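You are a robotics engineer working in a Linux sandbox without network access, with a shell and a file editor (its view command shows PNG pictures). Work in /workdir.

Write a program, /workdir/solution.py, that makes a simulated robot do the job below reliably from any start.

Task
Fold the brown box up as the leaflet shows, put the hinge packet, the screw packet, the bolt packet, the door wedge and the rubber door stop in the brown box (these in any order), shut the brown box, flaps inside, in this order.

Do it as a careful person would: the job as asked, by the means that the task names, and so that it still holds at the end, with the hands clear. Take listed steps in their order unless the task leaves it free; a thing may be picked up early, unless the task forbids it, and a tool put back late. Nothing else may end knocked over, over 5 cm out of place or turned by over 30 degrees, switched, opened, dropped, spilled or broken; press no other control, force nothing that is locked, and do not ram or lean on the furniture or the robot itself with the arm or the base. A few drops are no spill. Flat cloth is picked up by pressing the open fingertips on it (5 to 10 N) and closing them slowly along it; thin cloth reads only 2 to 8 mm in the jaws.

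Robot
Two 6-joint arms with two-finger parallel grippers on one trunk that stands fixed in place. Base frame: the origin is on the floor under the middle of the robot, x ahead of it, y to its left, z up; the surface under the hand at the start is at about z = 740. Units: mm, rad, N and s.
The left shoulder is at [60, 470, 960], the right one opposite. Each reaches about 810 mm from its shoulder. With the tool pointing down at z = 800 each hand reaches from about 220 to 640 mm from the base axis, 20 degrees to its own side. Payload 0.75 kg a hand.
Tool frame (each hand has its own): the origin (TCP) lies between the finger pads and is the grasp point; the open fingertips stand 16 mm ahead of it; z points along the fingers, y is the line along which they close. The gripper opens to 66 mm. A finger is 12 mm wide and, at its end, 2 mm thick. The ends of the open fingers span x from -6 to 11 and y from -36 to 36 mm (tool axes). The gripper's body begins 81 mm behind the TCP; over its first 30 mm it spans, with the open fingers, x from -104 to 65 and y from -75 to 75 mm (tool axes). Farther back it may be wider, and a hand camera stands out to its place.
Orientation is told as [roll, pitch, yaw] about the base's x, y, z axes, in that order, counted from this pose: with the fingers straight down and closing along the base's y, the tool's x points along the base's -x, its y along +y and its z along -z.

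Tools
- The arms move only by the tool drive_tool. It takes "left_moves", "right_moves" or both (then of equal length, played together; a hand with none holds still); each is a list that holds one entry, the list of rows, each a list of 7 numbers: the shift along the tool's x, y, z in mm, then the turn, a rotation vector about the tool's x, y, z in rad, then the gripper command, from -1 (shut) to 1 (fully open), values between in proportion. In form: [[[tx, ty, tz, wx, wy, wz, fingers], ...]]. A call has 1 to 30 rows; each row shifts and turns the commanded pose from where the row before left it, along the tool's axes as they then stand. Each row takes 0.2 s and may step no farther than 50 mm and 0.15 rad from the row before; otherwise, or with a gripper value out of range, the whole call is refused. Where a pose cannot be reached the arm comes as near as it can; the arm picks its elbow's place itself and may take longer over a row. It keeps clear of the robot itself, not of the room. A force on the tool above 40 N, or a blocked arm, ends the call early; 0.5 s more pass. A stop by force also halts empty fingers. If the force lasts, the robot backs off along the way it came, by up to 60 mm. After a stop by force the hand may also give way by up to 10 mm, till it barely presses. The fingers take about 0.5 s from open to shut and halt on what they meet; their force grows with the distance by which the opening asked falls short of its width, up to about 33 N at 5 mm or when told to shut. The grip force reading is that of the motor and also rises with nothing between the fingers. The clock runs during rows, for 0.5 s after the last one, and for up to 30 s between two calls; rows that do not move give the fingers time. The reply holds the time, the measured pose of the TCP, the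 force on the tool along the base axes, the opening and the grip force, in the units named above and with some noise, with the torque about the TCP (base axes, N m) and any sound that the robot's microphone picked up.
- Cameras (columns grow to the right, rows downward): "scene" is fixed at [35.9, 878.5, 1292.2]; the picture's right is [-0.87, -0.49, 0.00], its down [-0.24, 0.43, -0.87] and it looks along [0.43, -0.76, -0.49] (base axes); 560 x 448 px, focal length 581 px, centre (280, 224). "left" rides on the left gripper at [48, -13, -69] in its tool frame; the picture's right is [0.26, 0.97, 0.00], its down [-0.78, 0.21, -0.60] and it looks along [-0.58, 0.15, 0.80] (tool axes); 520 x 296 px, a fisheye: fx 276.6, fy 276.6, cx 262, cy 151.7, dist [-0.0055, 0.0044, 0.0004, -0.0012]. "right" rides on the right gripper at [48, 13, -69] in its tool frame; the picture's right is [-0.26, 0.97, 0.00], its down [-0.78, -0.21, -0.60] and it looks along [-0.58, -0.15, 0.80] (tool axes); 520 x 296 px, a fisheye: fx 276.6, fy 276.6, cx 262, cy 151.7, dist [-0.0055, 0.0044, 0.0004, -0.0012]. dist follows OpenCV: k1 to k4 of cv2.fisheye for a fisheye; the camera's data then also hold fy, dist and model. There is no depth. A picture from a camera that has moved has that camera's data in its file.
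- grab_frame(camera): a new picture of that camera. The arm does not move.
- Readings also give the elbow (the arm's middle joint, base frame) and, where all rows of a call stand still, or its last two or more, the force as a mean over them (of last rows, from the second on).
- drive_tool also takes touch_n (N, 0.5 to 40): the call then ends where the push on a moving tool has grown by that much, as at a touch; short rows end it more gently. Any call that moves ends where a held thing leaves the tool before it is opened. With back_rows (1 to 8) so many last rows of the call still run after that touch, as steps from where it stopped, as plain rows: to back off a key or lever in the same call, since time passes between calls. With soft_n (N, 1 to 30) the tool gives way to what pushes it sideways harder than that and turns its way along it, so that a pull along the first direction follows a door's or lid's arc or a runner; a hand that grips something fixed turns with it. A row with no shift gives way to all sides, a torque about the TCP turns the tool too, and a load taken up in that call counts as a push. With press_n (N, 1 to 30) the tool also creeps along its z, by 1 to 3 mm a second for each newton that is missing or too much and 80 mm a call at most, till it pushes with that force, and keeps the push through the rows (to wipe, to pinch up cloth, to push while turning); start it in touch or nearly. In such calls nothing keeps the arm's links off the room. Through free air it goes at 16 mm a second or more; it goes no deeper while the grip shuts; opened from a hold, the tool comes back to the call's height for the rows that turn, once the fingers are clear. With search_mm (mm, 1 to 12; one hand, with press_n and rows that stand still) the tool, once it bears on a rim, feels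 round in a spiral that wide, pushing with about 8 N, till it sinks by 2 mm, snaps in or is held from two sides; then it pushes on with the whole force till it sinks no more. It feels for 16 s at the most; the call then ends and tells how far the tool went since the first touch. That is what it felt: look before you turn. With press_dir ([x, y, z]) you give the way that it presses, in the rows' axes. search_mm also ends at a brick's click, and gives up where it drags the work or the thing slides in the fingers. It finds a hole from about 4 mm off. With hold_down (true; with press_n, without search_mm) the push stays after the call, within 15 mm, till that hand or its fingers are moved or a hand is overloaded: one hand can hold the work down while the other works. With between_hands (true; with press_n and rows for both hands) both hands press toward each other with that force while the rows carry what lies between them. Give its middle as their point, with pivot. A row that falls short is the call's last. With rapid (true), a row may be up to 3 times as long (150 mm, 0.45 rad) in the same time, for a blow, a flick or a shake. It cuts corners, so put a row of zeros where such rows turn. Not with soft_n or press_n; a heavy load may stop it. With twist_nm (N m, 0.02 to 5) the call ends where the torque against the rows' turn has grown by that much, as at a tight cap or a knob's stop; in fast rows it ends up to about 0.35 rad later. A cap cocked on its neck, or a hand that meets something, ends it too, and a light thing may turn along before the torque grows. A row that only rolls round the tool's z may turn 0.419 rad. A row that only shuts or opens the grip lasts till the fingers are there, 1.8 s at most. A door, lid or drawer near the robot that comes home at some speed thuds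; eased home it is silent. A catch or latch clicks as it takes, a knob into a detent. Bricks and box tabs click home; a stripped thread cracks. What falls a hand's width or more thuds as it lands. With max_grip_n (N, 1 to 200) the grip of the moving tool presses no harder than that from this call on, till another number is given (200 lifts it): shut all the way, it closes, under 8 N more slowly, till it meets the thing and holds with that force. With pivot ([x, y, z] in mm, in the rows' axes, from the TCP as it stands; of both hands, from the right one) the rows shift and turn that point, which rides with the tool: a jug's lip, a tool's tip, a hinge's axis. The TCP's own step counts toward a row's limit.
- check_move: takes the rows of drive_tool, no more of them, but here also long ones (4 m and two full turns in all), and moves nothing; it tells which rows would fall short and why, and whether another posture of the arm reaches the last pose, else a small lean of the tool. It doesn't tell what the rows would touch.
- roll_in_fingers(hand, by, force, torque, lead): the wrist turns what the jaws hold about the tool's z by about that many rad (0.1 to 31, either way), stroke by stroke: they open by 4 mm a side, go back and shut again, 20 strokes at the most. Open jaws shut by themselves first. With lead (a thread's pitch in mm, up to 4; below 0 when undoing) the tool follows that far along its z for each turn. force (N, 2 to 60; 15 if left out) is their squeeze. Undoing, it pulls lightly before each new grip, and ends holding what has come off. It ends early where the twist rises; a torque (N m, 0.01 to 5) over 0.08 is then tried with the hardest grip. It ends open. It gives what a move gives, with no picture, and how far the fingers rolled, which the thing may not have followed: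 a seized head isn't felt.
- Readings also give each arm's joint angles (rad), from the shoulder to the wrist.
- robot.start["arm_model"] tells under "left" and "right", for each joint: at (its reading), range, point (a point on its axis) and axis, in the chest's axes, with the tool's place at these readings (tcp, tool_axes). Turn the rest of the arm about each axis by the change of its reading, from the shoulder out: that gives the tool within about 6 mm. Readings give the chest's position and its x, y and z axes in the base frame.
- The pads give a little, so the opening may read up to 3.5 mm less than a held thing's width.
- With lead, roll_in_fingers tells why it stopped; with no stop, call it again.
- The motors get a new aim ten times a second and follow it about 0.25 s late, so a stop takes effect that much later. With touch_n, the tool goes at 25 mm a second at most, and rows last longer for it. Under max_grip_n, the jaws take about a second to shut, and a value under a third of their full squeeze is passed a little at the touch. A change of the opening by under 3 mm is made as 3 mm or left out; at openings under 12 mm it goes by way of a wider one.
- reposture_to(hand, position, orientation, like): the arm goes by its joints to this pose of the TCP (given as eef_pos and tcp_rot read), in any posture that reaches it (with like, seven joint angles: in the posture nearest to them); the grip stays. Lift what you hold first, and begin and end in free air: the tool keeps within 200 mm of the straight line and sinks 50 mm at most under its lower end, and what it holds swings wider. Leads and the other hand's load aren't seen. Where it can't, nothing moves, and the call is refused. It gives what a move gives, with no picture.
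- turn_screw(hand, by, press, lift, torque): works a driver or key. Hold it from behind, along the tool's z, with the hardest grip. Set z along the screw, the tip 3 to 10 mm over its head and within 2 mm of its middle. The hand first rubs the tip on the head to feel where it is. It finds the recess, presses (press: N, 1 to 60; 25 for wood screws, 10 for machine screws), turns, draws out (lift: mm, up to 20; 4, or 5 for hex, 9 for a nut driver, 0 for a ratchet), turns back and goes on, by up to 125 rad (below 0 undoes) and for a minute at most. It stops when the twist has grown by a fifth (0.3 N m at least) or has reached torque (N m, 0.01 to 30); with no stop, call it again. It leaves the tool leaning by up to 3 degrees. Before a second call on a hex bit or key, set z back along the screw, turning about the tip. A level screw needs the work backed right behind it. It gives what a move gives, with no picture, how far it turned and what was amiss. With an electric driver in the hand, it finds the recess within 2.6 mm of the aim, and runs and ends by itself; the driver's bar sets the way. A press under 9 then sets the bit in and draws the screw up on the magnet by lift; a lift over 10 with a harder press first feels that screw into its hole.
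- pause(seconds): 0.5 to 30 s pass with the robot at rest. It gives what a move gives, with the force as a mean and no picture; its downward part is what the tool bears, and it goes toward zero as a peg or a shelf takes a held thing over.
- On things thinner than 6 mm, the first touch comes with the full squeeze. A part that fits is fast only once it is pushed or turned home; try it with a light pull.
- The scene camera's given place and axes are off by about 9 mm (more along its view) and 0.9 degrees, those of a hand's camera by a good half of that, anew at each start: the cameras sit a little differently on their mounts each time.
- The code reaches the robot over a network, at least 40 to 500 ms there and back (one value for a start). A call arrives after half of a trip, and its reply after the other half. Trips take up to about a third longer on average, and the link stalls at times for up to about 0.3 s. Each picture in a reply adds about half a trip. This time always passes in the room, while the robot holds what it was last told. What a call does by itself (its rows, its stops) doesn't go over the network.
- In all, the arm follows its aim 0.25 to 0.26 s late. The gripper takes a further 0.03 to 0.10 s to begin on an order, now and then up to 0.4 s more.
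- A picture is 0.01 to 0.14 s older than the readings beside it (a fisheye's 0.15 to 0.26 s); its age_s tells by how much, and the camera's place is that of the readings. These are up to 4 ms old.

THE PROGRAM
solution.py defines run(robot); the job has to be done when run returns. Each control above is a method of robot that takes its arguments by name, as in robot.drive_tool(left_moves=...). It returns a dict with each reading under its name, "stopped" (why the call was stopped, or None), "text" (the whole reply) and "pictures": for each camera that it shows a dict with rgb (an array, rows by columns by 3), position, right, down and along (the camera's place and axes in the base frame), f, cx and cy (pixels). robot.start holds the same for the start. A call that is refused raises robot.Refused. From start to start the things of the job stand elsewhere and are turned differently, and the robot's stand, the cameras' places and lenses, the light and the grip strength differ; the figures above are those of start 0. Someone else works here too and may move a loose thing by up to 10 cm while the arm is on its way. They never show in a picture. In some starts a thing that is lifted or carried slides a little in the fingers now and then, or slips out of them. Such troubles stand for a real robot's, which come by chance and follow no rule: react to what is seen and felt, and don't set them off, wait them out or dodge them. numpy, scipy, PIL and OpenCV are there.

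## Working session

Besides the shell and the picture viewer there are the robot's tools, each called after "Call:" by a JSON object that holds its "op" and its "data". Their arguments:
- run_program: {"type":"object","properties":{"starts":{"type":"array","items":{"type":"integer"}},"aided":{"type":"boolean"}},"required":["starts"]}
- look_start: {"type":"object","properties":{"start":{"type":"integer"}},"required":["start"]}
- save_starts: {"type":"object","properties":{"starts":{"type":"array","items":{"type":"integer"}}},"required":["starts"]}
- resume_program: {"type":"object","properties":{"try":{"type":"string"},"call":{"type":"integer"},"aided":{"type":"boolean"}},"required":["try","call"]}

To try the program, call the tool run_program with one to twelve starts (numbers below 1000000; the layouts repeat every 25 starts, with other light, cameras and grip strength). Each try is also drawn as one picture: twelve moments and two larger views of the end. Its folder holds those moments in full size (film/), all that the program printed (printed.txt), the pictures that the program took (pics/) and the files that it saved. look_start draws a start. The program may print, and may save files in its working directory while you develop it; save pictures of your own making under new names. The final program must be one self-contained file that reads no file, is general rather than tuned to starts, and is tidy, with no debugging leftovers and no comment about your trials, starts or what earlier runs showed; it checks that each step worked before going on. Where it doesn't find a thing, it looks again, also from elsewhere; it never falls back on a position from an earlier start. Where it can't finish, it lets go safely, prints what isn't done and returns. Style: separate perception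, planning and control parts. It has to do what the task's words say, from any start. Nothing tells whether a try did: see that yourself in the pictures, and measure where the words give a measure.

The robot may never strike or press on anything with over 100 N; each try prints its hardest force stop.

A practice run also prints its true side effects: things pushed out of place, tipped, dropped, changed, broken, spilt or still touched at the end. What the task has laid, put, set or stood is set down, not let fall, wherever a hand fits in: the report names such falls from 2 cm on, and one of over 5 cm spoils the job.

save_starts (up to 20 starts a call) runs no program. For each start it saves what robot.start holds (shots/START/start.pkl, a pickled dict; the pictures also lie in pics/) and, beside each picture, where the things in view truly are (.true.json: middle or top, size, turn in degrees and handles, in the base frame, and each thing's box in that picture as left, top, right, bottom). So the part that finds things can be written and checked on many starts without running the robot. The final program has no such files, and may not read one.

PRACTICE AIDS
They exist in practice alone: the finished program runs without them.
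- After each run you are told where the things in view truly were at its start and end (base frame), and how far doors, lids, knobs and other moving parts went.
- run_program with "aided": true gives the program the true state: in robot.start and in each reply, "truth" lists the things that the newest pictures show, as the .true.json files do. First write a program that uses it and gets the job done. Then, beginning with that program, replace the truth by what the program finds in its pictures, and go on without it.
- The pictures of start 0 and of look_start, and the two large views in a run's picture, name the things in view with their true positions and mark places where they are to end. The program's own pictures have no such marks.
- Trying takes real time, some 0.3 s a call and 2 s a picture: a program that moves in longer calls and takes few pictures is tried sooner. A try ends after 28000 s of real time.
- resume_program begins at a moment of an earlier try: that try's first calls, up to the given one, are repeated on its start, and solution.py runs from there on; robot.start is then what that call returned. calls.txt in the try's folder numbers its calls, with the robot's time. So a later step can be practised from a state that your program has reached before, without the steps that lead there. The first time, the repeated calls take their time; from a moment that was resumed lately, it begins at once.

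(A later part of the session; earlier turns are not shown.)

```bash
cd /workdir; cat src/e_plan*
```

```text
# ======================================================================================
# Planning
# ======================================================================================

Goal = namedtuple('Goal', 'point axes offset force opening')
Call = namedtuple('Call', 'correction options')
TUCKED = 108                    # the angle at which the flap of the lid passes behind the front wall


def tool_of(goal):
    return Pose(goal.point - goal.axes @ goal.offset, goal.axes)


class Script:
    """Rows for one hand, cut into calls. It begins with a pose that the hand reaches through free air.

    Each row puts the point `offset` of the tool at `point` and has it push with `force`.
    They are given in the script's frame and kept in the base frame.
    """

    def __init__(self, frame, point, axes, opening=OPEN, offset=TIP, force=(0, 0, 0)):
        self.frame, self.steps = frame, []
        self._add(Goal(vec(*point), axes, vec(*offset), vec(*force), opening))

    def _add(self, goal):
        self.last, frame = goal, self.frame
        self.steps.append(goal._replace(point=frame.outward(goal.point), axes=frame.axes @ goal.axes,
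                                        force=frame.axes @ goal.force))

    def to(self, point=None, axes=None, opening=None, force=None, offset=None, pace=1.0, rows=1):
        """A straight move; what is left out stays as it is."""
        old = self.last
        new = Goal(*(was if wanted is None else np.array(wanted, float)
                     for was, wanted in zip(old, (point, axes, offset, force, opening))))
        twist = rotvec_of(old.axes.T @ new.axes)
        length = max(np.linalg.norm(new.point - old.point), np.linalg.norm(new.offset - old.offset))
        count = int(np.ceil(max(rows, length / (35 * pace), np.linalg.norm(twist) / (0.131 * pace),
                                np.linalg.norm(new.force - old.force) / 4) - 0.05))
        for u in np.arange(1, count + 1) / count:
            self._add(Goal(*(a + (b - a) * u for a, b in zip(old, new)))._replace(axes=old.axes @ rotation(twist * u)))
        return self

    def by(self, shift, **how):
        return self.to(self.last.point + shift, **how)

    def grip(self):
        return self.to(opening=0, rows=3).to(rows=2).call()

    def call(self, **options):
        self.steps.append(Call(None, options))
        return self

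    def settle(self):
        """End the call and correct the hand's aim by where it has come to rest, which is in free air."""
        self.steps.append(Call('place', {}))
        return self

    def ease_to(self, point):
        """A move that ends slowly, after which the aim is corrected."""
        way = self.last.point - point
        return self.to(point + unit(way) * min(12, np.linalg.norm(way) / 2)).to(point, rows=3).settle()

    def bear(self, **options):
        """End the call and correct the hand's downward push by the force that it feels."""
        self.steps.append(Call('force', options))
        return self

    @property
    def goals(self):
        return [step for step in self.steps if isinstance(step, Goal)]


# ---- What the arms can reach

GRIPPER_BODY = np.array([(x, y * s, -81.0) for x, y in ((20, 75), (-20, 75), (65, 35), (-104, 30)) for s in (1, -1)])
JOINT_MARGIN = vec(0.05, 0.02, 0.05, 0.08, 0.08, 0.08)


def joint_path(arm, script):
    """The joint angles along a script, or None if the arm cannot follow it."""
    path = []
    for goal in script.goals:
        tool = tool_of(goal)
        q = arm.inverse(tool) - arm.errors[:6]
        x, _, z = tool.outward(GRIPPER_BODY).T
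        off_leaflet = (x < max(595, goal.point[0]) + 0.45 * (z - TABLE)).all()
        if x.min() < arm.trunk + 30:
            sent = arm.joints_for(tool) + arm.give(q, goal.force, goal.axes @ goal.offset)
            x, _, z = arm.forward(sent).outward(GRIPPER_BODY).T
        off_trunk = (x > arm.trunk - 36 * (z > 960)).all()
        smooth = q[4] > 0.17 and (not path or np.abs(q - path[-1]).max() < 0.5)
        if not (arm.stretch(tool) < 588 and off_trunk and off_leaflet and smooth
                and (q > arm.LOWEST + JOINT_MARGIN).all() and (q < arm.HIGHEST - JOINT_MARGIN).all()):
            return None
        path.append(q)


def headroom(obstacle, tip):
    """How high the fingertips have to be here to pass over the obstacle's points."""
    return np.max(obstacle[:, 2] + 22 - 1.5 * np.maximum(0, np.linalg.norm(obstacle[:, :2] - tip[:2], axis=1) - 60))


def choose(arm, write, orientations, both_rolls=True, roll=0.0, then=lambda script: script):
    """The script for the first orientation that the arm can follow, with the wrist rolled nearest to `roll`.

    `then` adds what has to be possible afterwards.
    """
    for axes in orientations:
        paths = [(joint_path(arm, then(write(each))), each) for each in (axes, rolled(axes))[:1 + both_rolls]]
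        efforts = [(np.abs(path[:, 5] - roll).max(), each) for path, each in paths if path is not None]
        if efforts:
            return write(min(efforts, key=lambda pair: pair[0])[1])
    raise OutOfReach(f'the {arm.name} hand cannot reach')


def swung(axes, most, step=4):
    """An orientation, then ever farther swung about the line along which the fingers close."""
    return [turn(axes[:, 1], angle) @ axes for angle in sorted(np.arange(-most, most + 1, step), key=abs)]


def leaned(arm, frame, point, axes, most, step=4):
    """An orientation, then ever more leaning toward the shoulder or away from the trunk."""
    ways = [np.cross(UP, way) @ frame.axes for way in (arm.shoulder - frame.outward(point), X)]
    return [axes] + [turn(way, angle) @ axes for angle in range(step, most + 1, step) for way in ways]


def fingertip(axes, way, opening):
    """The lowest corner of the fingertip that lies toward `way`, in the tool frame."""
    return TIP + (-np.clip(axes[2, 0] * 100, -5, 5), np.sign(axes[:, 1] @ way) * (opening / 2 + 1), 0)


def aim_camera(arm, frame, target, distance, axes):
    sight = axes @ unit((-0.38, 0.15 * arm.side, 1))
    return Script(frame, target - sight * distance + axes @ (TIP - arm.mount.origin), axes).to().call()


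def plan_look(arm, frame, target, axes, distance, roll=0.0, both_rolls=True):
    orientations = leaned(arm, frame, target, axes, 40)
    return choose(arm, lambda each: aim_camera(arm, frame, target, distance, each), orientations, both_rolls, roll)


def plan_calibration(arm, blank, count):
    """Views of the flat blank from many sides and with many rolls of the wrist."""
    random, views = np.random.default_rng(0), []
    for spin in (0, -90, 90, -170, -45, 45, -135, 0, -90, 90)[:count]:
        for _ in range(200):
            axes = turn(X, random.uniform(-35, 35)) @ turn(Y, random.uniform(-35, 35)) @ turn(UP, spin * arm.side) @ DOWN
            target = blank.outward((random.uniform(-70, 70), random.uniform(-110, 240), 0))
            script = aim_camera(arm, BASE, target, random.uniform(220, 330), axes)
            path, (x, _, z) = joint_path(arm, script), script.last.point
            if path is not None and 260 < x < 520 and z > TABLE + 80 and path[0, 4] > 0.35:
                views.append((path[0, 5], script))
                break
    return [script for _, script in sorted(views, key=lambda pair: pair[0])]


# ---- Folding

Flap = namedtuple('Flap', 'hinge outward length')


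def flap_of(name, along):
    """A flap of the lying blank, with the point of its hinge at which it is worked."""
    panel = PANELS[name]
    if name == 'wall top':
        return Flap(vec(along, -132, 0), panel.outward, 49.0)
    hinge = panel.hinge + np.abs(np.cross(panel.outward, UP)) * along
    return Flap(hinge, panel.outward, ((panel.outline - hinge) @ panel.outward).max())


def rest_after(peak):
    """The angle to which a crease springs back."""
    return 0.63 * (peak - 17.5) + 1.3


def reach_of(flap, angle):
    """How far the flap's edge stands out beyond its crease, seen from above."""
    return flap.length * cos(angle) + CARD * sin(angle)


def stand_for(flap, angle):
    """How far behind the crease the inner finger stands, so that the outer one comes down beside the flap."""
    return min(flap.length + 6, OPEN - 5 - reach_of(flap, angle))


def crease_stroke(length, angle, stand, peak):
    """One finger stands on the card behind the crease while the other lifts the flap by its edge and bends it.

    Returns (tilt of the hand, angle of the flap, opening) for the part in which the edge sticks to the finger,
    and for the part in which it slides.
    """
    def state(tilt, bend):
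        if bend <= 90 + tilt:
            return tilt, bend, length * cos(bend - tilt) + CARD * sin(bend - tilt) + stand * cos(tilt) - CARD * sin(tilt)
        return tilt, bend, (CARD + stand * sin(bend) + CARD * cos(bend)) / sin(bend - tilt)

    sticking, sliding = [], []
    for tilt in np.linspace(0, 38, 9):
        bend = tilt + np.degrees(np.arcsin(min(1, sin(angle) + stand / length * sin(tilt))))
        sticking.append(state(tilt, bend))
        if bend - tilt >= 56:
            end = peak if stand > 0.72 * length else min(peak, 132)
            for bend in np.linspace(bend, end, int(max(0, end - bend) / 8) + 2)[1:]:
                tilt = max(tilt, min(38, bend - 65)) if bend < 140 else np.interp(bend, (140, 155, 178), (38, 32, 7))
                sliding.append(state(tilt, bend))
            break
    return sticking, sliding


def add_stroke(script, flap, angle, stand, peak):
    """Go on from a pinch: bend the flap, let go of it and lift the hand."""
    spot, level = script.last.point, script.last.axes
    sticking, sliding = crease_stroke(flap.length, angle, stand, peak)

    def hand(tilt, opening, squeeze=0):
        return dict(axes=turn(np.cross(flap.outward, UP), tilt) @ level, opening=max(0, opening - squeeze),
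                    offset=fingertip(level, -flap.outward, opening))

    for k, (tilt, _, opening) in enumerate(sticking[1:], 1):
        script.to(**hand(tilt, opening, 8), pace=0.65)
        if k in (3, 6, len(sticking) - 1):
            script.bear(max_grip_n=8 if k > 3 else 12 if angle < 12 else 10)
    for tilt, _, opening in sliding:
        script.to(**hand(tilt, opening, 2), pace=0.46, rows=2)
    if sliding:
        script.to(rows=2).call(max_grip_n=18)
    tilt, _, opening = (sticking + sliding)[-1]
    script.to(**hand(tilt, opening + 4), force=-12 * UP)
    for tilt, _, opening in [state for state in sliding[-2::-1] if state[1] > 130]:
        script.to(**hand(tilt, opening + 4), pace=0.6)
    script.to(**hand(min(tilt, 20), OPEN), rows=5).to(**hand(4, OPEN), force=-2 * UP)
    return script.to(spot + UP * 5, force=0 * UP).to(spot + UP * 70).call()


def plan_pinch(arm, frame, flap, angle, peak):
    """Stand one finger behind a crease and close the other on the flap's edge, so that a stroke can follow."""
    stand = stand_for(flap, angle)
    spot, width = flap.hinge - flap.outward * (stand + 1) + UP * 2 * CARD, stand + reach_of(flap, angle)

    def write(axes):
        axes = turn(np.cross(flap.outward, UP), -2.6 if angle < 12 else 0) @ axes
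        script = Script(frame, spot + UP * 60, axes, offset=fingertip(axes, -flap.outward, OPEN))
        script.ease_to(spot + UP * (flap.length * sin(min(angle, 40)) + 9))
        script.to(spot + UP * 6, pace=0.3).to(spot, force=-2 * UP, pace=0.15).to(force=-21 * UP).to().call()
        script.to(opening=width - (14 if angle < 33 else 8), offset=fingertip(axes, -flap.outward, width),
                  force=-21 * UP - flap.outward * (4.5 + 1.5 * frame.axes[0] @ flap.outward))
        return script.bear(max_grip_n=12 if angle < 12 else 10)

    return choose(arm, write, swung(tool_axes(-UP, flap.outward), 40),
                  then=lambda script: add_stroke(script, flap, angle, stand, peak))


def plan_hold(arm, frame, y, away, opening=OPEN):
    """Press the card onto the table with a hand that leans away, its camera toward the other hand."""
    spot = vec(0, y, 2 * CARD)
    axes = tool_axes(-UP - away, X)
    axes = axes if axes[:, 0] @ away < 0 else rolled(axes)

    def write(axes):
        script = Script(frame, spot + UP * 90, axes, opening, TIP + X * 4).ease_to(spot + UP * 18)
        return script.to(spot, force=-2 * UP, pace=0.15).to(force=-15 * UP).to().call()

    return choose(arm, write, swung(axes, 16), both_rolls=False)


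def plan_overbend(arm, frame, flap, angle):
    """Sweep a standing wall as far inward as it goes, with the outer finger."""
    hinge, radius, peak = flap.hinge + UP * CARD, 42, 146

    def ray(bend):
        return flap.outward * cos(bend) + UP * sin(bend)

    def contact(bend):
        if bend >= 90:
            return hinge + ray(bend) * radius - ray(bend + 90) * CARD
        return hinge + ray(bend) * flap.length - ray(bend + 90) * CARD - UP * (flap.length - radius)

    def write(axes):
        beside = contact(angle) + flap.outward * 10
        script = Script(frame, beside + UP * 50, axes, offset=fingertip(axes, flap.outward, OPEN - 2))
        script.ease_to(beside + UP * 22).to(beside, pace=0.35).to(contact(angle), pace=0.17)
        for bend in np.linspace(angle, peak, int((peak - angle) / 6) + 2)[1:]:
            script.to(contact(bend), force=ray(bend + 90) * 5.5 * min(1, (bend - angle) / 50))
        script.to(force=-flap.outward * 6 - UP * 14).bear().to(force=-flap.outward * 9 - UP * 22).to().bear()
        script.to(force=-flap.outward * 10 - UP * 26).to(rows=2).call().to(force=ray(peak + 90) * 4, rows=3)
        for bend in np.linspace(peak, 105, 6)[1:]:
            script.to(contact(bend), force=0 * UP)
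        return script.to(contact(95) + flap.outward * 12).by(UP * 50).call()

    return choose(arm, write, swung(tool_axes(-UP, flap.outward), 40))


def plan_ear(arm, box, side, end, peak):
    """Pinch an ear of a standing side, swing it in beyond its place and bring it back."""
    name = sided('back ear' if end > 0 else 'front ear', side)
    hinge = vec(side * (SIDE_X + 32 * cos(box.angles[sided('side', side)])), end * EAR_Y, 33)
    angle = box.angles.get(name, 0)

    def write(axes):
        def at(bend):
            swing = turn(UP, bend * side * end)
            return hinge + swing @ Y * end * 38, swing @ axes

        point, entry = at(angle)
        script = Script(box.pose, point + UP * 60, entry, 40).ease_to(point + UP * 32).to(point, pace=0.4).grip()
        for bend in np.linspace(angle, peak, int((peak - angle) / 7.5) + 2)[1:]:
            script.to(*at(bend))
        script.to(rows=2).call()
        for bend in np.linspace(peak, 88, 12)[1:]:
            script.to(*at(bend))
        return script.to(opening=30, rows=3).by(UP * 60).call()

    return choose(arm, write, leaned(arm, box.pose, hinge, tool_axes(-UP, X), 3, 3))


def front_ray(angle):
    return vec(0, -cos(angle), sin(angle))


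def on_inner_wall(wall, folds, radius=44.7):
    """A point of the inner wall when the front wall and the two folds of its top have these angles."""
    return vec(0, -END_Y, CARD) + WALL * front_ray(wall) + 6.7 * front_ray(wall + folds / 2) + radius * front_ray(wall + folds)


def rock_wall(script, width):
    """Squeeze the rolled wall with a hand that leans inward and then rights itself.

    The inner finger so rises with the inner wall while its tabs ride over the floor to their slots.
    """
    level = tool_axes(-UP, Y * np.sign(script.last.axes[1, 1]))
    top, lean = vec(0, -END_Y - CARD, 49), turn(X, -9) @ level

    def on_outer_finger(opening):
        return fingertip(level, -Y, opening - 2) - UP * 43

    script.to(top, lean, width + 6, -8 * UP, on_outer_finger(width + 6), pace=0.3).call(max_grip_n=12)
    script.to(opening=0, offset=on_outer_finger(width + 3), rows=3)
    return script.to(axes=turn(X, 1) @ level, offset=on_outer_finger(max(10, width - 9)), rows=7).to(rows=2).call()


def plan_roll(arm, frame, wall, folds):
    """Raise the front wall and roll the inner wall over the ears, till the fingers have both between them.

    A lying wall is scooped up by its inner wall. One that has sprung back is pushed up from behind.
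    """
    def write(axes):
        def hand(tilt, opening):
            return dict(axes=turn(X, tilt) @ axes, opening=opening, offset=fingertip(axes, Y, opening))

        def behind_inner_wall(angle):
            bent, tilt = folds + np.interp(angle, (0, 10, 90), (10, 22, 25)), np.interp(angle, (15, 70), (38, 0))
            point = (on_inner_wall(angle, bent) - 3 * front_ray(angle + bent + 90)
                     - np.interp(angle, (0, 60, 90), (24, 22, 12.7)) * front_ray(min(angle + bent, 107 - tilt)))
            return dict(point=np.maximum(point, (-np.inf, -np.inf, 3)), **hand(tilt, np.interp(angle, (50, 85), (0, OPEN))))

        if folds > 75:
            bent, tilt = min(folds, 115), 12
            behind = vec(0, -END_Y - WALL * cos(wall) - 14 + OPEN, 38)
            script = Script(frame, behind + UP * 80, **hand(tilt, OPEN)).ease_to(behind + UP * 40).to(behind, pace=0.4)
            script.to((0, -86 + OPEN, 46), force=Y * 5, pace=0.15).by(UP * 8, pace=0.15).call()
        else:
            bent, tilt, first = folds + 25, 0, behind_inner_wall(wall)
            start = vec(0, on_inner_wall(wall, folds)[1] - 18, 3) if wall < 25 else first['point'] - Y * 35
            script = Script(frame, start + UP * 90, first['axes'], 0, first['offset']).ease_to(start + UP * 17)
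            script.to(start, pace=0.17).by(Y * 23, pace=0.17)
            for angle in np.linspace(wall, 90, int((90 - wall) / 5) + 2):
                script.to(**behind_inner_wall(angle), pace=0.35)
            script.call()
        for angle in np.linspace(bent, 132, int((132 - bent) / 8) + 2)[not tilt:]:
            point = on_inner_wall(92, angle, 32) - 3 * front_ray(182 + angle)
            room = 85 if tilt else np.interp(angle, (112, 132), (94, 87))
            script.to(point, **hand(np.interp(angle, (bent, 132), (tilt, 0)), min(OPEN, point[1] + room)),
                      force=0 * UP, pace=0.23)
        return script.to((0, -52, 16), **hand(0, 32), force=-6 * UP, pace=0.12).call()

    return choose(arm, write, swung(tool_axes(-UP, Y), 8))


def plan_seat_tabs(arm, frame):
    """Press on the top of the rolled wall, so that its tabs drop into their slots."""
    top = vec(0, -78, 52)

    def write(axes):
        script = Script(frame, top + UP * 45, axes).ease_to(top + UP * 14).to(top, pace=0.15)
        return script.to(force=-18 * UP).to(rows=2).to(force=0 * UP).by(UP * 45).call()

    return choose(arm, write, swung(tool_axes(-UP, X), 8))


def plan_drag(arm, box, station):
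    """Pinch a standing wall and slide the box to a station."""
    goal = box.pose.inverse().then(station)
    count = int(max(np.linalg.norm(goal.origin), abs(goal.yaw) * 3.5) / 15) + 1
    walls = [(flap_of(name, along), box.angles[name]) for along in (0, -45, 45)
             for name in ('front wall', 'right side', 'left side') if 55 < box.angles.get(name, 0) < 110]
    for wall, angle in walls:
        upward = wall.outward * cos(angle) + UP * sin(angle)
        point = wall.hinge + upward * 27 + (Y * 3.3 if wall.outward[1] else 0)

        def write(axes):
            script = Script(box.pose, point + UP * 65, axes, 44).ease_to(point + UP * 38).to(point, pace=0.4).grip()
            for u in np.arange(1, count + 1) / count:
                step = Pose(goal.origin * u, turn(UP, goal.yaw * u))
                script.to(step.outward(point), step.axes @ axes)
            return script.to(rows=2).to(opening=44, rows=3).by(UP * 65).call()

        try:
            return choose(arm, write, [axes for along in (upward + UP, UP, UP - wall.outward * 0.15)
                                       for axes in swung(tool_axes(-along, wall.outward), 12)])
        except OutOfReach:
            continue
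    raise OutOfReach(f'the {arm.name} hand finds no wall to drag the box by')


# ---- The lid

def back_ray(angle):
    return vec(0, cos(angle), sin(angle))


def on_lid(wall, lid, along, above=0.0):
    """A point `along` the lid from its hinge and `above` its inner face's middle plane."""
    return vec(0, END_Y, CARD) + WALL * back_ray(wall) + along * back_ray(wall + lid) + above * back_ray(wall + lid + 90)


def from_the_front(lean):
    """A hand that reaches in from the front wall's side, its camera on top."""
    axes = tool_axes(back_ray(lean - 90), X)
    return axes if axes[2, 0] > 0 else rolled(axes)


def plan_steady(arm, box, side):
    """Hold the box down by a side wall, clear of the lid's way."""
    point = vec(side * (SIDE_X + 33 * cos(box.angles[sided('side', side)])), -25, 34)

    def write(axes):
        script = Script(box.pose, point + UP * 65, axes, 30).ease_to(point + UP * 35)
        return script.to(point, pace=0.3).grip().to(force=-10 * UP).call()

    return choose(arm, write, swung(from_the_front(45), 12), both_rolls=False)


def plan_break_back_wall(arm, box, side):
    """Pinch a wing of the lying lid and swing lid and back wall up as one."""
    angle, peak = max(0, box.angles.get('back wall', 0)), 65
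    across = X * side * (WING_X + 14 * cos(box.angles[sided('lid wing', side)]))

    def write(axes):
        def at(bend):
            return on_lid(bend, 0, 80, 14) + across, turn(X, bend) @ axes

        point, entry = at(angle)
        script = Script(box.pose, point + UP * 80, entry, 36).ease_to(point + UP * 42 - X * side * 5)
        script.to(point, pace=0.35).grip()
        for bend in np.linspace(angle, peak, 16)[1:]:
            script.to(*at(bend))
        script.to(rows=2).call()
        for bend in np.linspace(peak, 28, 9)[1:]:
            script.to(*at(bend))
        return script.to(opening=40, rows=3).by(-script.last.axes[:, 2] * 70).call()

    axes = turn(Y, -10 * side) @ tool_axes(-back_ray(68), X)
    return choose(arm, write, swung(axes, 8))


def on_lid_outside(total):
    """Where the lid is pushed, when back wall and lid are bent by `total` together."""
    along = np.interp(total, (20, 90, 135), (120, 110, 95))
    return on_lid(min(total, 90), max(0, total - 90), along, -np.interp(total, (15, 30), (9, 3)))


def push_lid(script, start, end, force=2.5):
    """Add the rows that push the lid on from one angle to another."""
    def tilt(total):
        return np.interp(total, (100, 160), (0, 18))

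    axes = turn(X, -tilt(start)) @ script.last.axes
    for total in np.linspace(start, end, int(abs(end - start) / 4.5) + 2)[1:]:
        script.to(on_lid_outside(total), turn(X, tilt(total)) @ axes, force=back_ray(total + 90) * force)
    return script


def plan_raise_lid(arm, box, total):
    """Get behind the lid with shut fingers and push it up."""
    _, y, z = on_lid(box.angles['back wall'], box.angles.get('lid', 0), 115) - Y * END_Y
    start = np.degrees(np.arctan2(z, y))
    behind = on_lid_outside(start) + (0, 60, -20)

    def write(axes):
        script = Script(box.pose, behind * (1, 1, 0) + UP * (z + 110), axes, 0).ease_to(behind)
        return push_lid(script.to(on_lid_outside(start) - UP * 20), start, total, 2)

    return choose(arm, write, [tool_axes(-back_ray(45), Y)])


def on_flap(box, lid, flap, radius):
    """A point on the outside of the lid's flap and the normal into it."""
    wall = box.angles['back wall']
    normal = back_ray(wall + lid + flap + 90)
    return on_lid(wall, lid, LID) + radius * back_ray(wall + lid + flap) - CARD * normal, normal


def plan_tuck(arm, box):
    """Bend the flap of the nearly shut lid in, so that it points behind the front wall."""
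    lid, rest = box.angles['lid'], box.angles['lid flap']

    def write(axes):
        point, _ = on_flap(box, lid, rest, 25)
        script = Script(box.pose, point + (0, -45, 25), axes, offset=TIP + X * 5).ease_to(point - Y * 14)
        for flap in np.linspace(rest, TUCKED, 9):
            point, normal = on_flap(box, lid, flap, 25)
            script.to(point, force=normal * (flap - rest) / 6, pace=0.15)
        return script.to().call()

    return choose(arm, write, swung(from_the_front(35), 8), both_rolls=False)


def follow_flap(script, box, start, end):
    """Add the rows that keep the flap bent in while the lid comes down."""
    count = int((end - start) / 4.5) + 1
    for lid, radius in zip(np.linspace(start, end, count + 1)[1:], np.linspace(25, 20, count + 1)[1:]):
        script.to(on_flap(box, lid, TUCKED - (lid - start) / 2, radius)[0])
    return script


# ---- The fittings

WAYS = np.array([(cos(a), sin(a)) for a in range(0, 360, 5)])


def gap(a, b):
    """The distance between the convex hulls of two sets of points, seen from above; negative if they overlap."""
    return ((b[:, :2] @ WAYS.T).min(0) - (a[:, :2] @ WAYS.T).max(0)).max()


def footprint(box):
    return box.pose.outward(Shape(box.angles).edge_points(slice(None, None, 3)))


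Grasp = namedtuple('Grasp', 'point axes width')


def finger_prints(fitting, grasp, opening, height=20):
    """The room that each open finger takes up below a height."""
    return [fitting.pose.outward(grasp.point + np.array(
        [(x * (6 + 0.22 * up), sign * (opening / 2 + out * (2 + 0.3 * up)), -up)
         for x in (-1, 1) for out in (0, 1) for up in (0, height)]) @ grasp.axes.T) for sign in (1, -1)]


def grasps(fitting):
    """Ways to hold a fitting, in its own frame, the best first."""
    length, width, height = fitting.size
    if fitting.is_round:
        closings = [(turn(UP, angle - fitting.pose.yaw) @ X, width) for angle in range(0, 180, 15)]
    else:
        closings = [(Y, width)] + [(X, length)] * bool(length < 58 and fitting.name in PACKETS)
    point = vec(fitting.stance.hold, 0, max(4.0, height - 18))
    for swing in (0, 5, -5, 10, -10, 15, -15):
        for closing, span in closings:
            yield Grasp(point, turn(closing, swing) @ tool_axes(-UP, closing), span)


def walls_of(box):
    shape = Shape(box.angles)
    return [box.pose.outward(shape.places[name].outward(PANELS[name].outline))
            for name in ('left side', 'right side', 'inner wall', 'left back ear', 'right back ear')]


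Transfer = namedtuple('Transfer', 'pick place put_back target width')


def plan_transfer(arm, fitting, targets, obstacles, height):
    """Scripts to pick a fitting up, to set it down in one of the target poses, and to put it back.

    `height` is how high it arrives over the target. A round thing ends with the fingers closing along the target's y.
    """
    def set_down(grasp, axes, target, height):
        script = Script(target, grasp.point + UP * height, axes, 0).to().settle()
        return script.to(grasp.point + UP * 8, pace=0.3).to(grasp.point, pace=0.12).to().call()

    for grasp in grasps(fitting):
        opening = next((each for each in (OPEN, grasp.width + 16, grasp.width + 8) if each <= OPEN and all(
            gap(finger, obstacle) > 2 for finger in finger_prints(fitting, grasp, each) for obstacle in obstacles)), None)
        if opening is None:
            continue
        spin = turn(UP, fitting.is_round * (90 - np.degrees(np.arctan2(grasp.axes[1, 1], grasp.axes[0, 1]))))
        options = []
        for axes in (grasp.axes, rolled(grasp.axes)):
            pick = Script(fitting.pose, grasp.point + UP * 70, axes, opening).ease_to(grasp.point + UP * 32)
            pick.to(grasp.point, pace=0.3).to().call()
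            path = joint_path(arm, pick)
            for target in targets if path is not None else ():
                target = Pose(target.origin, target.axes @ spin)
                place = set_down(grasp, axes, target, TABLE + height - target.origin[2])
                end = joint_path(arm, place)
                if end is not None:
                    options.append((abs(path[0, 5]) + abs(end[0, 5] - path[0, 5]),
                                    Transfer(pick, place, set_down(grasp, axes, fitting.pose, 40), target, grasp.width)))
        if options:
            return min(options, key=lambda option: option[0])[1]
    raise OutOfReach(f'the {arm.name} hand cannot take the {fitting.name}')


def plan_draw(arm, fitting, shift):
    """Press on a fitting with shut fingers and slide it."""
    top = fitting.pose.outward((fitting.stance.hold * (1.8 if fitting.size[2] < 25 else 0), 0, fitting.size[2]))

    def write(axes):
        script = Script(BASE, top + UP * 60, axes, 0).ease_to(top + UP * 14).to(top, pace=0.15)
        script.to(force=-6 * UP).by(shift, force=-6 * UP + unit(shift) * 2, pace=0.35).to().call()
        return script.to(force=0 * UP).by(UP * 60).call()

    return choose(arm, write, leaned(arm, BASE, top, tool_axes(-UP, np.cross(UP, shift)), 48))
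```

```bash
cd /workdir; cat src/a_head.py src/c_model.py src/f_control.py
```

```text
"""Fold the cardboard box as its leaflet shows, pack the five door fittings and shut it.

The file has five parts: models (arm, box, fittings), perception, planning, control and the job.
Lengths are in mm, forces in N, hinge angles in degrees and joint angles in rad.
"""
import re
from collections import namedtuple

import cv2
import numpy as np
from scipy.ndimage import map_coordinates
from scipy.optimize import least_squares, minimize
from scipy.spatial.transform import Rotation

# ======================================================================================
# Models
# ======================================================================================

TABLE = 740.0
X, Y, UP = np.eye(3)


class Trouble(Exception):
    """A step did not go as planned."""


class OutOfReach(Trouble):
    """No way was found for an arm to make a move."""


def vec(*values):
    return np.array(values, float)


def unit(v):
    return np.asarray(v, float) / np.linalg.norm(v)


def sin(degrees):
    return np.sin(np.radians(degrees))


def cos(degrees):
    return np.cos(np.radians(degrees))


def wrap(degrees):
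    return (degrees + 180) % 360 - 180


def rotation(rotvec):
    return cv2.Rodrigues(np.array(rotvec, float))[0]


def rotvec_of(matrix):
    return Rotation.from_matrix(matrix).as_rotvec()


def turn(axis, degrees):
    return rotation(unit(axis) * np.radians(degrees))


def tool_axes(along, closing):
    """Axes of a tool whose fingers point along one direction and close nearest to another."""
    z = unit(along)
    y = unit(closing - z * np.dot(closing, z))
    return np.column_stack([np.cross(y, z), y, z])


def rolled(axes):
    """The same grasp with the hand rolled by half a turn."""
    return axes * [-1, -1, 1]


class Pose(namedtuple('Pose', 'origin axes')):
    """A rigid placement."""

    @classmethod
    def on_table(cls, x, y, yaw):
        return cls(vec(x, y, TABLE), turn(UP, yaw))

    @property
    def yaw(self):
        return np.degrees(np.arctan2(self.axes[1, 0], self.axes[0, 0]))

    def outward(self, points):
        return np.asarray(points, float) @ self.axes.T + self.origin

    def inward(self, points):
        return (np.asarray(points, float) - self.origin) @ self.axes

    def then(self, inner):
        return Pose(self.outward(inner.origin), self.axes @ inner.axes)

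    def inverse(self):
        return Pose(-self.origin @ self.axes, self.axes.T)

    def nudged(self, step):
        """Shifted by step[:3] and turned by the rotation vector step[3:], both in its own axes."""
        return self.then(Pose(step[:3], rotation(step[3:])))


BASE = Pose(np.zeros(3), np.eye(3))
TIP = vec(3, 0, 16)             # the middle between the fingertips, in the tool frame
OPEN = 66.0
DOWN = tool_axes(-UP, Y)


def _about_y(angle):
    c, s = np.cos(angle), np.sin(angle)
    return np.array([[c, 0, s], [0, 1, 0], [-s, 0, c]])


def _about_z(angle):
    c, s = np.cos(angle), np.sin(angle)
    return np.array([[c, -s, 0], [s, c, 0], [0, 0, 1]])


class Arm:
    """Kinematics of one arm, with the errors of its readings and of its camera's mount."""

    UPPER, FOREARM, HAND = vec(59.55, 0, 300), 300.0, 199.8
    LOWEST = vec(-3.054, -1.815, 0.035, -3.054, -1.8326, -3.054)
    HIGHEST = vec(3.054, 1.2217, 3.1067, 3.054, 2.199, 3.054)
    STIFFNESS = vec(75, 250, 220, 50, 50, 20)       # N m / rad

    def __init__(self, name):
        self.name, self.side = name, 1 if name == 'left' else -1
        self.shoulder = vec(60, 470 * self.side, 960)
        self.mount = None
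        self.trunk = 181.0              # the least x to which the gripper's body may be sent
        self.errors = np.zeros(16)      # 6 joint offsets, 4 sags under gravity, 6 of the mount

    def chain(self, q):
        """The tool's pose, and a point on each joint's axis with its direction."""
        s = -self.side
        waist = _about_z(s * q[0])
        upper = waist @ _about_y(q[1])
        fore = upper @ _about_y(q[2])
        roll = fore @ _about_z(s * q[3])
        bend = roll @ _about_y(q[4])
        tool = bend @ _about_z(s * q[5])
        elbow = self.shoulder + upper @ self.UPPER
        wrist = elbow + fore[:, 2] * self.FOREARM
        points = np.array([self.shoulder, self.shoulder, elbow, wrist, wrist, wrist])
        axes = np.array([s * waist[:, 2], waist[:, 1], upper[:, 1], s * fore[:, 2], roll[:, 1], s * bend[:, 2]])
        return Pose(wrist + tool[:, 2] * self.HAND, tool), points, axes

    def forward(self, q):
        return self.chain(q)[0]

    def jacobian(self, q):
        tool, points, axes = self.chain(q)
        return np.vstack([np.cross(axes, tool.origin - points).T, axes.T])

    def stretch(self, tool):
        """Distance from the shoulder to the wrist."""
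        return np.linalg.norm(tool.origin - tool.axes[:, 2] * self.HAND - self.shoulder)

    def inverse(self, tool):
        """Joint angles for a tool pose; the arm stretched toward it if it is too far."""
        s = -self.side
        wrist = tool.origin - tool.axes[:, 2] * self.HAND - self.shoulder
        upper, crank = np.linalg.norm(self.UPPER), np.arctan2(self.UPPER[0], self.UPPER[2])
        elbow = np.arccos(np.clip((wrist @ wrist - upper ** 2 - self.FOREARM ** 2) / (2 * upper * self.FOREARM), -1, 1))
        waist = np.arctan2(wrist[1], wrist[0])
        lift = (np.arctan2(np.hypot(*wrist[:2]), wrist[2]) - crank
                - np.arctan2(self.FOREARM * np.sin(elbow), upper + self.FOREARM * np.cos(elbow)))
        m = (_about_z(waist) @ _about_y(lift + elbow + crank)).T @ tool.axes
        return vec(s * waist, lift, elbow + crank, s * np.arctan2(m[1, 2], m[0, 2]),
                   np.arccos(np.clip(m[2, 2], -1, 1)), s * np.arctan2(m[2, 1], -m[2, 0]))

    def gravity(self, q):
        """Rough torques (N m) of the arm's own weight."""
        tool, points, axes = self.chain(q)
        shoulder, elbow, wrist = points[1:4]
        torque = np.zeros(6)
        for kg, centre, last in ((1.0, 0.3 * shoulder + 0.7 * elbow, 2), (0.8, (elbow + wrist) / 2, 3),
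                                 (0.9, wrist + 80 * tool.axes[:, 2], 6)):
            lever = centre - points[:last]
            torque[:last] += 0.00981 * kg * (lever[:, 0] * axes[:last, 1] - lever[:, 1] * axes[:last, 0])
        return torque

    def misreading(self, q):
        """How far the true joint angles lie from the ones read."""
        return self.errors[:6] + np.r_[0, self.errors[6:10], 0] * self.gravity(q)

    def true_tool(self, q):
        return self.forward(q + self.misreading(q))

    def true_camera(self, q):
        return self.true_tool(q).then(self.mount.nudged(self.errors[10:]))

    def joints_for(self, tool):
        """The readings at which the tool truly has this pose."""
        q = self.inverse(tool)
        return q - self.misreading(q - self.errors[:6])

    def give(self, q, force, lever):
        """How far the joints yield when a point at `lever` from the TCP pushes with a force."""
        return self.jacobian(q).T @ np.r_[force, np.cross(lever, force)] / 1000 / self.STIFFNESS


# The box frame has its origin on the table under the middle of the base, y toward the lid, z up.
CARD = 1.4                      # half the card's thickness; the hinges lie at this height
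SIDE_X, END_Y, EAR_Y, WALL = 106.55, 81.55, 78.2, 48.05
WING_X, LID = 102.0, 153.15
Panel = namedtuple('Panel', 'parent hinge outward outline')


def sided(kind, sign):
    return ('right ' if sign > 0 else 'left ') + kind


def _panels():
    """The flat blank: each panel's parent, hinge, direction away from the hinge and convex outline."""
    def band(y0, half0, y1, half1):
        return [(-half0, y0), (half0, y0), (half1, y1), (-half1, y1)]

    panels = {
        'base': (None, (0, 0), (0, 1), band(-END_Y, SIDE_X, END_Y, SIDE_X)),
        'front wall': ('base', (0, -END_Y), (0, -1), band(-END_Y, 108, -129.6, 108)),
        'wall top': ('front wall', (0, -129.6), (0, -1), band(-129.6, 105, -136.3, 105)),
        'inner wall': ('wall top', (0, -136.3), (0, -1), band(-136.3, 104.6, -181, 102)),
        'back wall': ('base', (0, END_Y), (0, 1), band(END_Y, 108, 129.6, 108)),
        'lid': ('back wall', (0, 129.6), (0, 1), band(129.6, WING_X, 282.7, WING_X)),
        'lid flap': ('lid', (0, 282.7), (0, 1), band(282.7, 97, 322, 86)),
    }
    for s in (1, -1):
        side = sided('side', s)
        for name, parent, hinge, outward, outline in (
                ('side', 'base', (SIDE_X, 0), (1, 0), [(SIDE_X, -EAR_Y), (154.8, -EAR_Y), (154.8, EAR_Y), (SIDE_X, EAR_Y)]),
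                ('front ear', side, (132, -EAR_Y), (0, -1),
                 [(110.6, -EAR_Y), (153.3, -EAR_Y), (153.3, -117), (143.8, -137), (110.6, -137)]),
                ('back ear', side, (132, EAR_Y), (0, 1),
                 [(110.6, EAR_Y), (153.3, EAR_Y), (153.3, 112.3), (143.2, 132.4), (110.6, 132.4)]),
                ('lid wing', 'lid', (WING_X, 206), (1, 0),
                 [(WING_X, 135.2), (112, 137.5), (122, 146), (132, 160), (142.3, 179.2), (142.3, 259.8), (WING_X, 275.2)]),
                ('tab', 'inner wall', (60, -181), (0, -1), [(43, -181), (77, -181), (77, -184.2), (43, -184.2)])):
            panels[sided(name, s)] = (parent, (s * hinge[0], hinge[1]), (s * outward[0], outward[1]),
                                      [(s * x, y) for x, y in outline])
    return {name: Panel(parent, vec(*hinge, 0), vec(*outward, 0), np.c_[outline, np.zeros(len(outline))])
            for name, (parent, hinge, outward, outline) in panels.items()}


PANELS = _panels()
NAMES = list(PANELS)


def _outline_edges(panel):
    """Each edge of a panel as (start, end, outward normal)."""
    for a, b in zip(panel.outline, np.roll(panel.outline, -1, 0)):
        normal = unit(np.cross(b - a, UP))
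        yield a, b, normal * np.sign(normal @ (a - panel.outline.mean(0)))


def _panel_planes():
    """Each panel as nine half-spaces n . p <= d; the first two are its faces."""
    planes = []
    for panel in PANELS.values():
        own = [np.r_[UP, CARD], np.r_[-UP, CARD]] + [np.r_[n, n @ a] for a, _, n in _outline_edges(panel)]
        planes.append(own + [own[-1]] * (9 - len(own)))
    return np.array(planes)


def _edge_samples(spacing=5.0):
    """Points along the edges of both faces of every panel: panel index, point, tangent, lies on a crease."""
    samples = []
    for index, panel in enumerate(PANELS.values()):
        for a, b, normal in _outline_edges(panel):
            length = np.linalg.norm(b - a) - 4
            crease = normal @ panel.outward < -0.999 and re.search('side|front wall|back wall|lid', NAMES[index])
            count = int(length / spacing) if length > spacing else 0
            for along in 2 + (np.arange(count) + 0.5) / max(count, 1) * length:
                samples += [(index, a + unit(b - a) * along + UP * z, unit(b - a), bool(crease)) for z in (CARD, -CARD)]
    return [np.array(column) for column in zip(*samples)]


PLANES = _panel_planes()
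EDGE_PANEL, EDGE_POINT, EDGE_TANGENT, EDGE_CREASE = _edge_samples()


def family(names):
    """The named panels and all that hang on them."""
    found = set(names)
    for name, panel in PANELS.items():
        if panel.parent in found:
            found.add(name)
    return found


class Shape:
    """The panels in the box frame for given hinge angles."""

    def __init__(self, angles):
        self.places = {'base': Pose(UP * CARD, np.eye(3))}
        for name, panel in list(PANELS.items())[1:]:
            self.places[name] = self.places[panel.parent]
            if angles.get(name, 0):
                fold = turn(vec(panel.outward[1], -panel.outward[0], 0), angles[name])
                self.places[name] = self.places[name].then(Pose(panel.hinge - fold @ panel.hinge, fold))
        self.origins, self.axes = (np.array(column) for column in zip(*self.places.values()))

    def edge_points(self, chosen):
        panels = EDGE_PANEL[chosen]
        return np.einsum('nij,nj->ni', self.axes[panels], EDGE_POINT[chosen]) + self.origins[panels]

    def edge_tangents(self, chosen):
        return np.einsum('nij,nj->ni', self.axes[EDGE_PANEL[chosen]], EDGE_TANGENT[chosen])

    def trace(self, eye, points):
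        """What the rays from the eye through the points meet first: panel index or -1, distance, normal.

        Cut edges that do not face upward look dark and count as nothing.
        """
        rays = (points - eye) / np.linalg.norm(points - eye, axis=1, keepdims=True)
        normals = np.einsum('kij,kpj->kpi', self.axes, PLANES[..., :3])
        room = PLANES[..., 3] + np.einsum('kpi,ki->kp', normals, self.origins - eye)
        rate = (rays @ normals.reshape(-1, 3).T).reshape(len(rays), *room.shape)
        reach = room / np.where(np.abs(rate) < 1e-9, 1e-9, rate)
        entries = np.where(rate < 0, reach, -np.inf)
        face, entry = entries.argmax(2), entries.max(2)
        normal = normals[np.arange(len(NAMES)), face]
        met = (entry > 0) & (entry < np.where(rate >= 0, reach, np.inf).min(2)) & ((face < 2) | (normal[..., 2] > 0.3))
        entry = np.where(met, entry, np.inf)
        ray, first = np.arange(len(rays)), entry.argmin(1)
        return np.where(met.any(1), first, -1), entry[ray, first], normal[ray, first]


Box = namedtuple('Box', 'pose angles')


# A stance is one way for a fitting to lie: its corners, long along x, and where along x it is best held.
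Stance = namedtuple('Stance', 'corners hold')


def _block(length, width, height):
    return Stance(np.array([(x * length / 2, y * width / 2, z * height)
                            for x in (-1, 1) for y in (-1, 1) for z in (0, 1)]), 0.0)


def _packet(length, width, height):
    return [_block(length, width, height), _block(length, height, width)]


def _wedge():
    profile = [(-42, 0), (42, 0), (42, 2.5), (-28, 20), (-42, 20)]
    return [Stance(np.array([(x, y, z) for x, z in profile for y in (-15, 15)], float), -14.0)] + [
        Stance(np.array([(x, way * (y - 10), z) for x, y in profile for z in (0, 30)], float), -33.0) for way in (1, -1)]


def _puck():
    rings = np.array([(r * cos(a), r * sin(a), z) for a in range(0, 360, 15) for r, z in ((19, 0), (19, 16), (16.5, 20))])
    return [Stance(rings, 0.0), Stance(rings[:, [0, 2, 1]] + (0, -10, 19), 0.0)]


STANCES = {'hinge packet': _packet(84, 44, 19), 'screw packet': _packet(56, 40, 20), 'bolt packet': _packet(80, 32, 19),
           'door wedge': _wedge(), 'rubber door stop': _puck()}
PACKETS = [name for name in STANCES if 'packet' in name]


class Fitting(namedtuple('Fitting', 'name stance pose')):
    """One of the things to be packed, as it lies."""

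    @property
    def corners(self):
        return self.pose.outward(self.stance.corners)

    @property
    def size(self):
        return np.ptp(self.stance.corners, axis=0)

    @property
    def is_round(self):
        return abs(self.size[0] - self.size[1]) < 1


# ======================================================================================
# Control
# ======================================================================================

class Blocked(Trouble):
    """A move was stopped by force or fell short."""


class Slipped(Trouble):
    """The carried thing left the fingers."""


class Hand:
    """Plays scripts on one arm, allowing for its misreadings, its give and its friction."""

    FRICTION = vec(3.3, 1.1, 9, 2.8, 2.4, 6.4) / 1000               # rad by which a moving joint trails
    FRICTION_BY_LOAD = vec(0, 1.4, 0, 0, 0, 0) / 1000               # rad / N m
    DROOP = vec(0, -1.9, -3.4, -11.6, -11.7, 0) / 1000              # rad / N m
    FIRST_LEAD = vec(-2, -10, -9, 0, -1.5, 1.7) / 1000

    def __init__(self, rig, name):
        self.rig, self.name, self.arm = rig, name, Arm(name)
        self.carrying = 0.0             # the width of the fitting in the fingers
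        self.heading = np.zeros(6)      # which way each joint has last been driven, from -1 to 1
        self.bias = np.zeros(6)         # by how much each joint needs more command than the model says
        self.push_gain = 1.0            # the same for the force, as a factor
        self.lead = np.zeros(6)         # by how much the command is ahead to overcome friction
        self.goal = Goal(None, None, TIP, None, OPEN)
        self.resync()
        self.command = self.arm.forward(self.joints + self.FIRST_LEAD)

    def reading(self, what):
        return self.rig.reply[f'{self.name}_{what}']

    @property
    def read_pose(self):
        axes = Rotation.from_euler('xyz', self.reading('tcp_rot')).as_matrix() * [-1, 1, -1]
        return Pose(vec(*self.reading('eef_pos')), axes)

    @property
    def joints(self):
        return self.arm.inverse(self.read_pose)

    @property
    def tool(self):
        return self.arm.true_tool(self.joints)

    @property
    def miss(self):
        """How far the hand is off its goal."""
        return self.tool.outward(self.goal.offset) - self.goal.point

    def resync(self):
        """Start afresh from where the hand is."""
        self.queue, self.command = [], self.read_pose
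        self.adopt()

    def adopt(self):
        """Take the present pose as the goal."""
        self.goal = self.goal._replace(point=self.tool.outward(self.goal.offset), axes=self.tool.axes, force=np.zeros(3))

    def script(self, frame=BASE):
        """A script that goes on from the present goal."""
        goal = self.goal
        return Script(frame, frame.inward(goal.point), frame.axes.T @ goal.axes, goal.opening, goal.offset,
                      goal.force @ frame.axes)

    def _queue(self, goal):
        q = self.arm.joints_for(tool_of(goal))
        load = self.arm.gravity(q)
        friction = self.FRICTION + self.FRICTION_BY_LOAD * np.abs(load)
        self.heading = np.clip(self.heading + 4 * (q - self.arm.joints_for(tool_of(self.goal))) / friction, -1, 1)
        self.lead = self.heading * friction * np.interp(-goal.force[2], (4, 12), (0.9, 0.75))
        if not goal.force.any():
            self.push_gain = 1.0
        give = self.arm.give(q, goal.force * (1, 1, self.push_gain), goal.axes @ goal.offset)
        self.queue.append((self.arm.forward(q + give + self.lead + self.DROOP * load + self.bias), goal.opening))
        self.goal = goal

    def insist(self):
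        """Queue the present goal once more."""
        self._queue(self.goal)

    def _travel(self, goal):
        """Queue a move along a straight line in the joints, lifted where the fingertips would dip or meet the box."""
        start, end, opening = tool_of(self.goal), tool_of(goal), self.goal.opening
        q0, q1 = self.arm.inverse(start), self.arm.inverse(end)
        angle = max(np.linalg.norm(rotvec_of(start.axes.T @ end.axes)), np.abs(q1 - q0).max())
        count = int(np.ceil(max(np.linalg.norm(end.origin - start.origin) / 38, angle / 0.13) - 1e-3))
        heights = start.outward(TIP)[2], end.outward(TIP)[2]
        for k in range(count + 1) if count > 1 else ():
            tool = self.arm.forward(q0 + (q1 - q0) * k / count)
            tip = tool.outward(TIP)
            tip[0] = max(tip[0], min(280, start.outward(TIP)[0], end.outward(TIP)[0]))
            height = max(tip[2], np.interp(k, (0, count), heights), headroom(self.rig.obstacle, tip))
            if 0 < k < count or height > tip[2] + 8:
                self._queue(Goal(vec(*tip[:2], height), tool.axes, TIP, np.zeros(3),
                                 np.interp(k, (0, min(count, 4)), (opening, goal.opening))))
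        if count or opening != goal.opening:
            self._queue(goal)

    def prepare(self, script):
        """Queue a script that has no calls of its own."""
        self._travel(script.steps[0])
        for goal in script.goals[1:]:
            self._queue(goal)

    def play(self, script):
        self._travel(script.steps[0])
        for step in script.steps[1:]:
            if isinstance(step, Goal):
                self._queue(step)
            else:
                self.rig.run(**step.options)
                if step.correction == 'place':
                    self.settle()
                elif step.correction == 'force':
                    self.bear()
        self.rig.run()

    def settle(self):
        """Correct the aim by where the hand has come to rest."""
        for attempt in range(4):
            q = self.joints
            lacking = self.arm.joints_for(tool_of(self.goal)) - q
            self.bias += lacking * np.where(lacking * self.heading > 0, 0.8, 0.4) * (np.abs(self.heading) > 0.7)
            if np.linalg.norm(self.miss) < 3 + attempt / 2 or attempt == 3:
                return
            matters = np.abs(lacking) * np.linalg.norm(self.arm.jacobian(q)[:3], axis=0) > 1.2
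            self.heading[matters] = np.where(lacking * self.heading > 0, 1, 0.8)[matters] * np.sign(lacking[matters])
            self.insist()
            self.rig.run()

    def bear(self):
        """Correct the downward push by the force that the hand feels, less what its own friction takes."""
        friction = np.linalg.solve(self.arm.jacobian(self.joints).T, self.arm.STIFFNESS * self.lead * 1000)
        wanted, felt = -self.goal.force[2], self.reading('contact_force')[2] + np.clip(friction[2], -7, 7)
        self.push_gain = np.clip(self.push_gain + 0.8 * np.clip(wanted - felt, -8, 8) / wanted, 0.5, 1.6)

    def rows(self, waypoints):
        """Rows of drive_tool that lead from the commanded pose through the waypoints."""
        rows, at = [], self.command
        for pose, opening in waypoints:
            step = at.inverse().then(pose)
            rows.append([*map(float, step.origin), *map(float, rotvec_of(step.axes)),
                         float(np.clip(opening / 33 - 1, -1, 1))])
            at = pose
        return rows

    def view(self):
        picture = self.rig.hear(self.rig.robot.grab_frame(camera=self.name))['pictures'][self.name]
        return View(picture, self.arm, self.reading('width'))


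class Rig:
    """Both hands and the link to the robot."""

    def __init__(self, robot):
        self.robot, self.reply = robot, robot.start
        self.clicks = 0
        self.obstacle = np.zeros((1, 3))        # points of the box, which travelling hands keep above
        self.left, self.right = self.hands = Hand(self, 'left'), Hand(self, 'right')
        for hand in self.hands:
            hand.arm.mount = hand.read_pose.inverse().then(stated_camera(robot.start['pictures'][hand.name]))

    @staticmethod
    def _within_row_limits(hands):
        """The hands' queues, of one length, split where a step is too long for one row."""
        length = max(len(hand.queue) for hand in hands)
        paths = [[] for _ in hands]
        for k in range(length):
            ends = [hand.queue[min(k, len(hand.queue) - 1)] for hand in hands]
            starts = [path[-1][0] if path else hand.command for hand, path in zip(hands, paths)]
            steps = [(end.origin - start.origin, rotvec_of(start.axes.T @ end.axes))
                     for start, (end, _) in zip(starts, ends)]
            parts = int(max(max(np.linalg.norm(shift) / 49, np.linalg.norm(twist) / 0.148) for shift, twist in steps)) + 1
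            for path, start, (shift, twist), (_, opening) in zip(paths, starts, steps, ends):
                path += [(Pose(start.origin + shift * u, start.axes @ rotation(twist * u)), opening)
                         for u in np.arange(1, parts + 1) / parts]
        return paths

    def hear(self, reply):
        self.clicks += str(reply.get('heard', '')).count('click')
        return reply

    def run(self, max_grip_n=200, **options):
        """Play what the hands have queued."""
        while hands := [hand for hand in self.hands if hand.queue]:
            paths = self._within_row_limits(hands)
            moves = {f'{hand.name}_moves': [hand.rows(path[:30])] for hand, path in zip(hands, paths)}
            self.reply = self.hear(self.robot.drive_tool(**moves, max_grip_n=max_grip_n, **options))
            if self.reply['stopped']:
                self._after_stop(dict(zip(hands, paths)))
                continue
            for hand, path in zip(hands, paths):
                hand.command, hand.queue = path[:30][-1][0], path[30:]
            for hand in hands:
                self._check_reach(hand)

    def _after_stop(self, paths):
        """A stop sets both commands to where the hands are. Go on if it was only card that slid from the fingers."""
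        stop = self.reply['stopped']
        slid = 'left the tool' in stop
        lost = any(hand.reading('width') < hand.carrying - 9 for hand in paths)
        if lost or not slid:
            for hand in self.hands:
                hand.resync()
            raise (Slipped if lost else Blocked)(stop)
        done = int(re.search(r'row (\d+)', stop).group(1))
        for hand in self.hands:
            hand.command = hand.read_pose
            if hand in paths:
                hand.queue = paths[hand][min(done, len(paths[hand]) - 1):]
            else:
                hand.insist()

    def _check_reach(self, hand):
        """Keep farther off the robot's body from now on if that was in the way; give up if the hand fell far short."""
        for note in (text for key, text in self.reply.items() if key.startswith(hand.name) and 'out of reach' in key):
            if 'body' in note:
                hand.arm.trunk += 4
            if max(map(float, re.findall(r'short by ([\d.]+) mm', note)), default=99) > 8:
                hand.resync()
                raise Blocked(f'the {hand.name} hand fell short in {note}')

    def together(self, scripts):
        """Play a script for each hand at the same time."""
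        for hand, script in scripts.items():
            hand.prepare(script)
        self.run()
```

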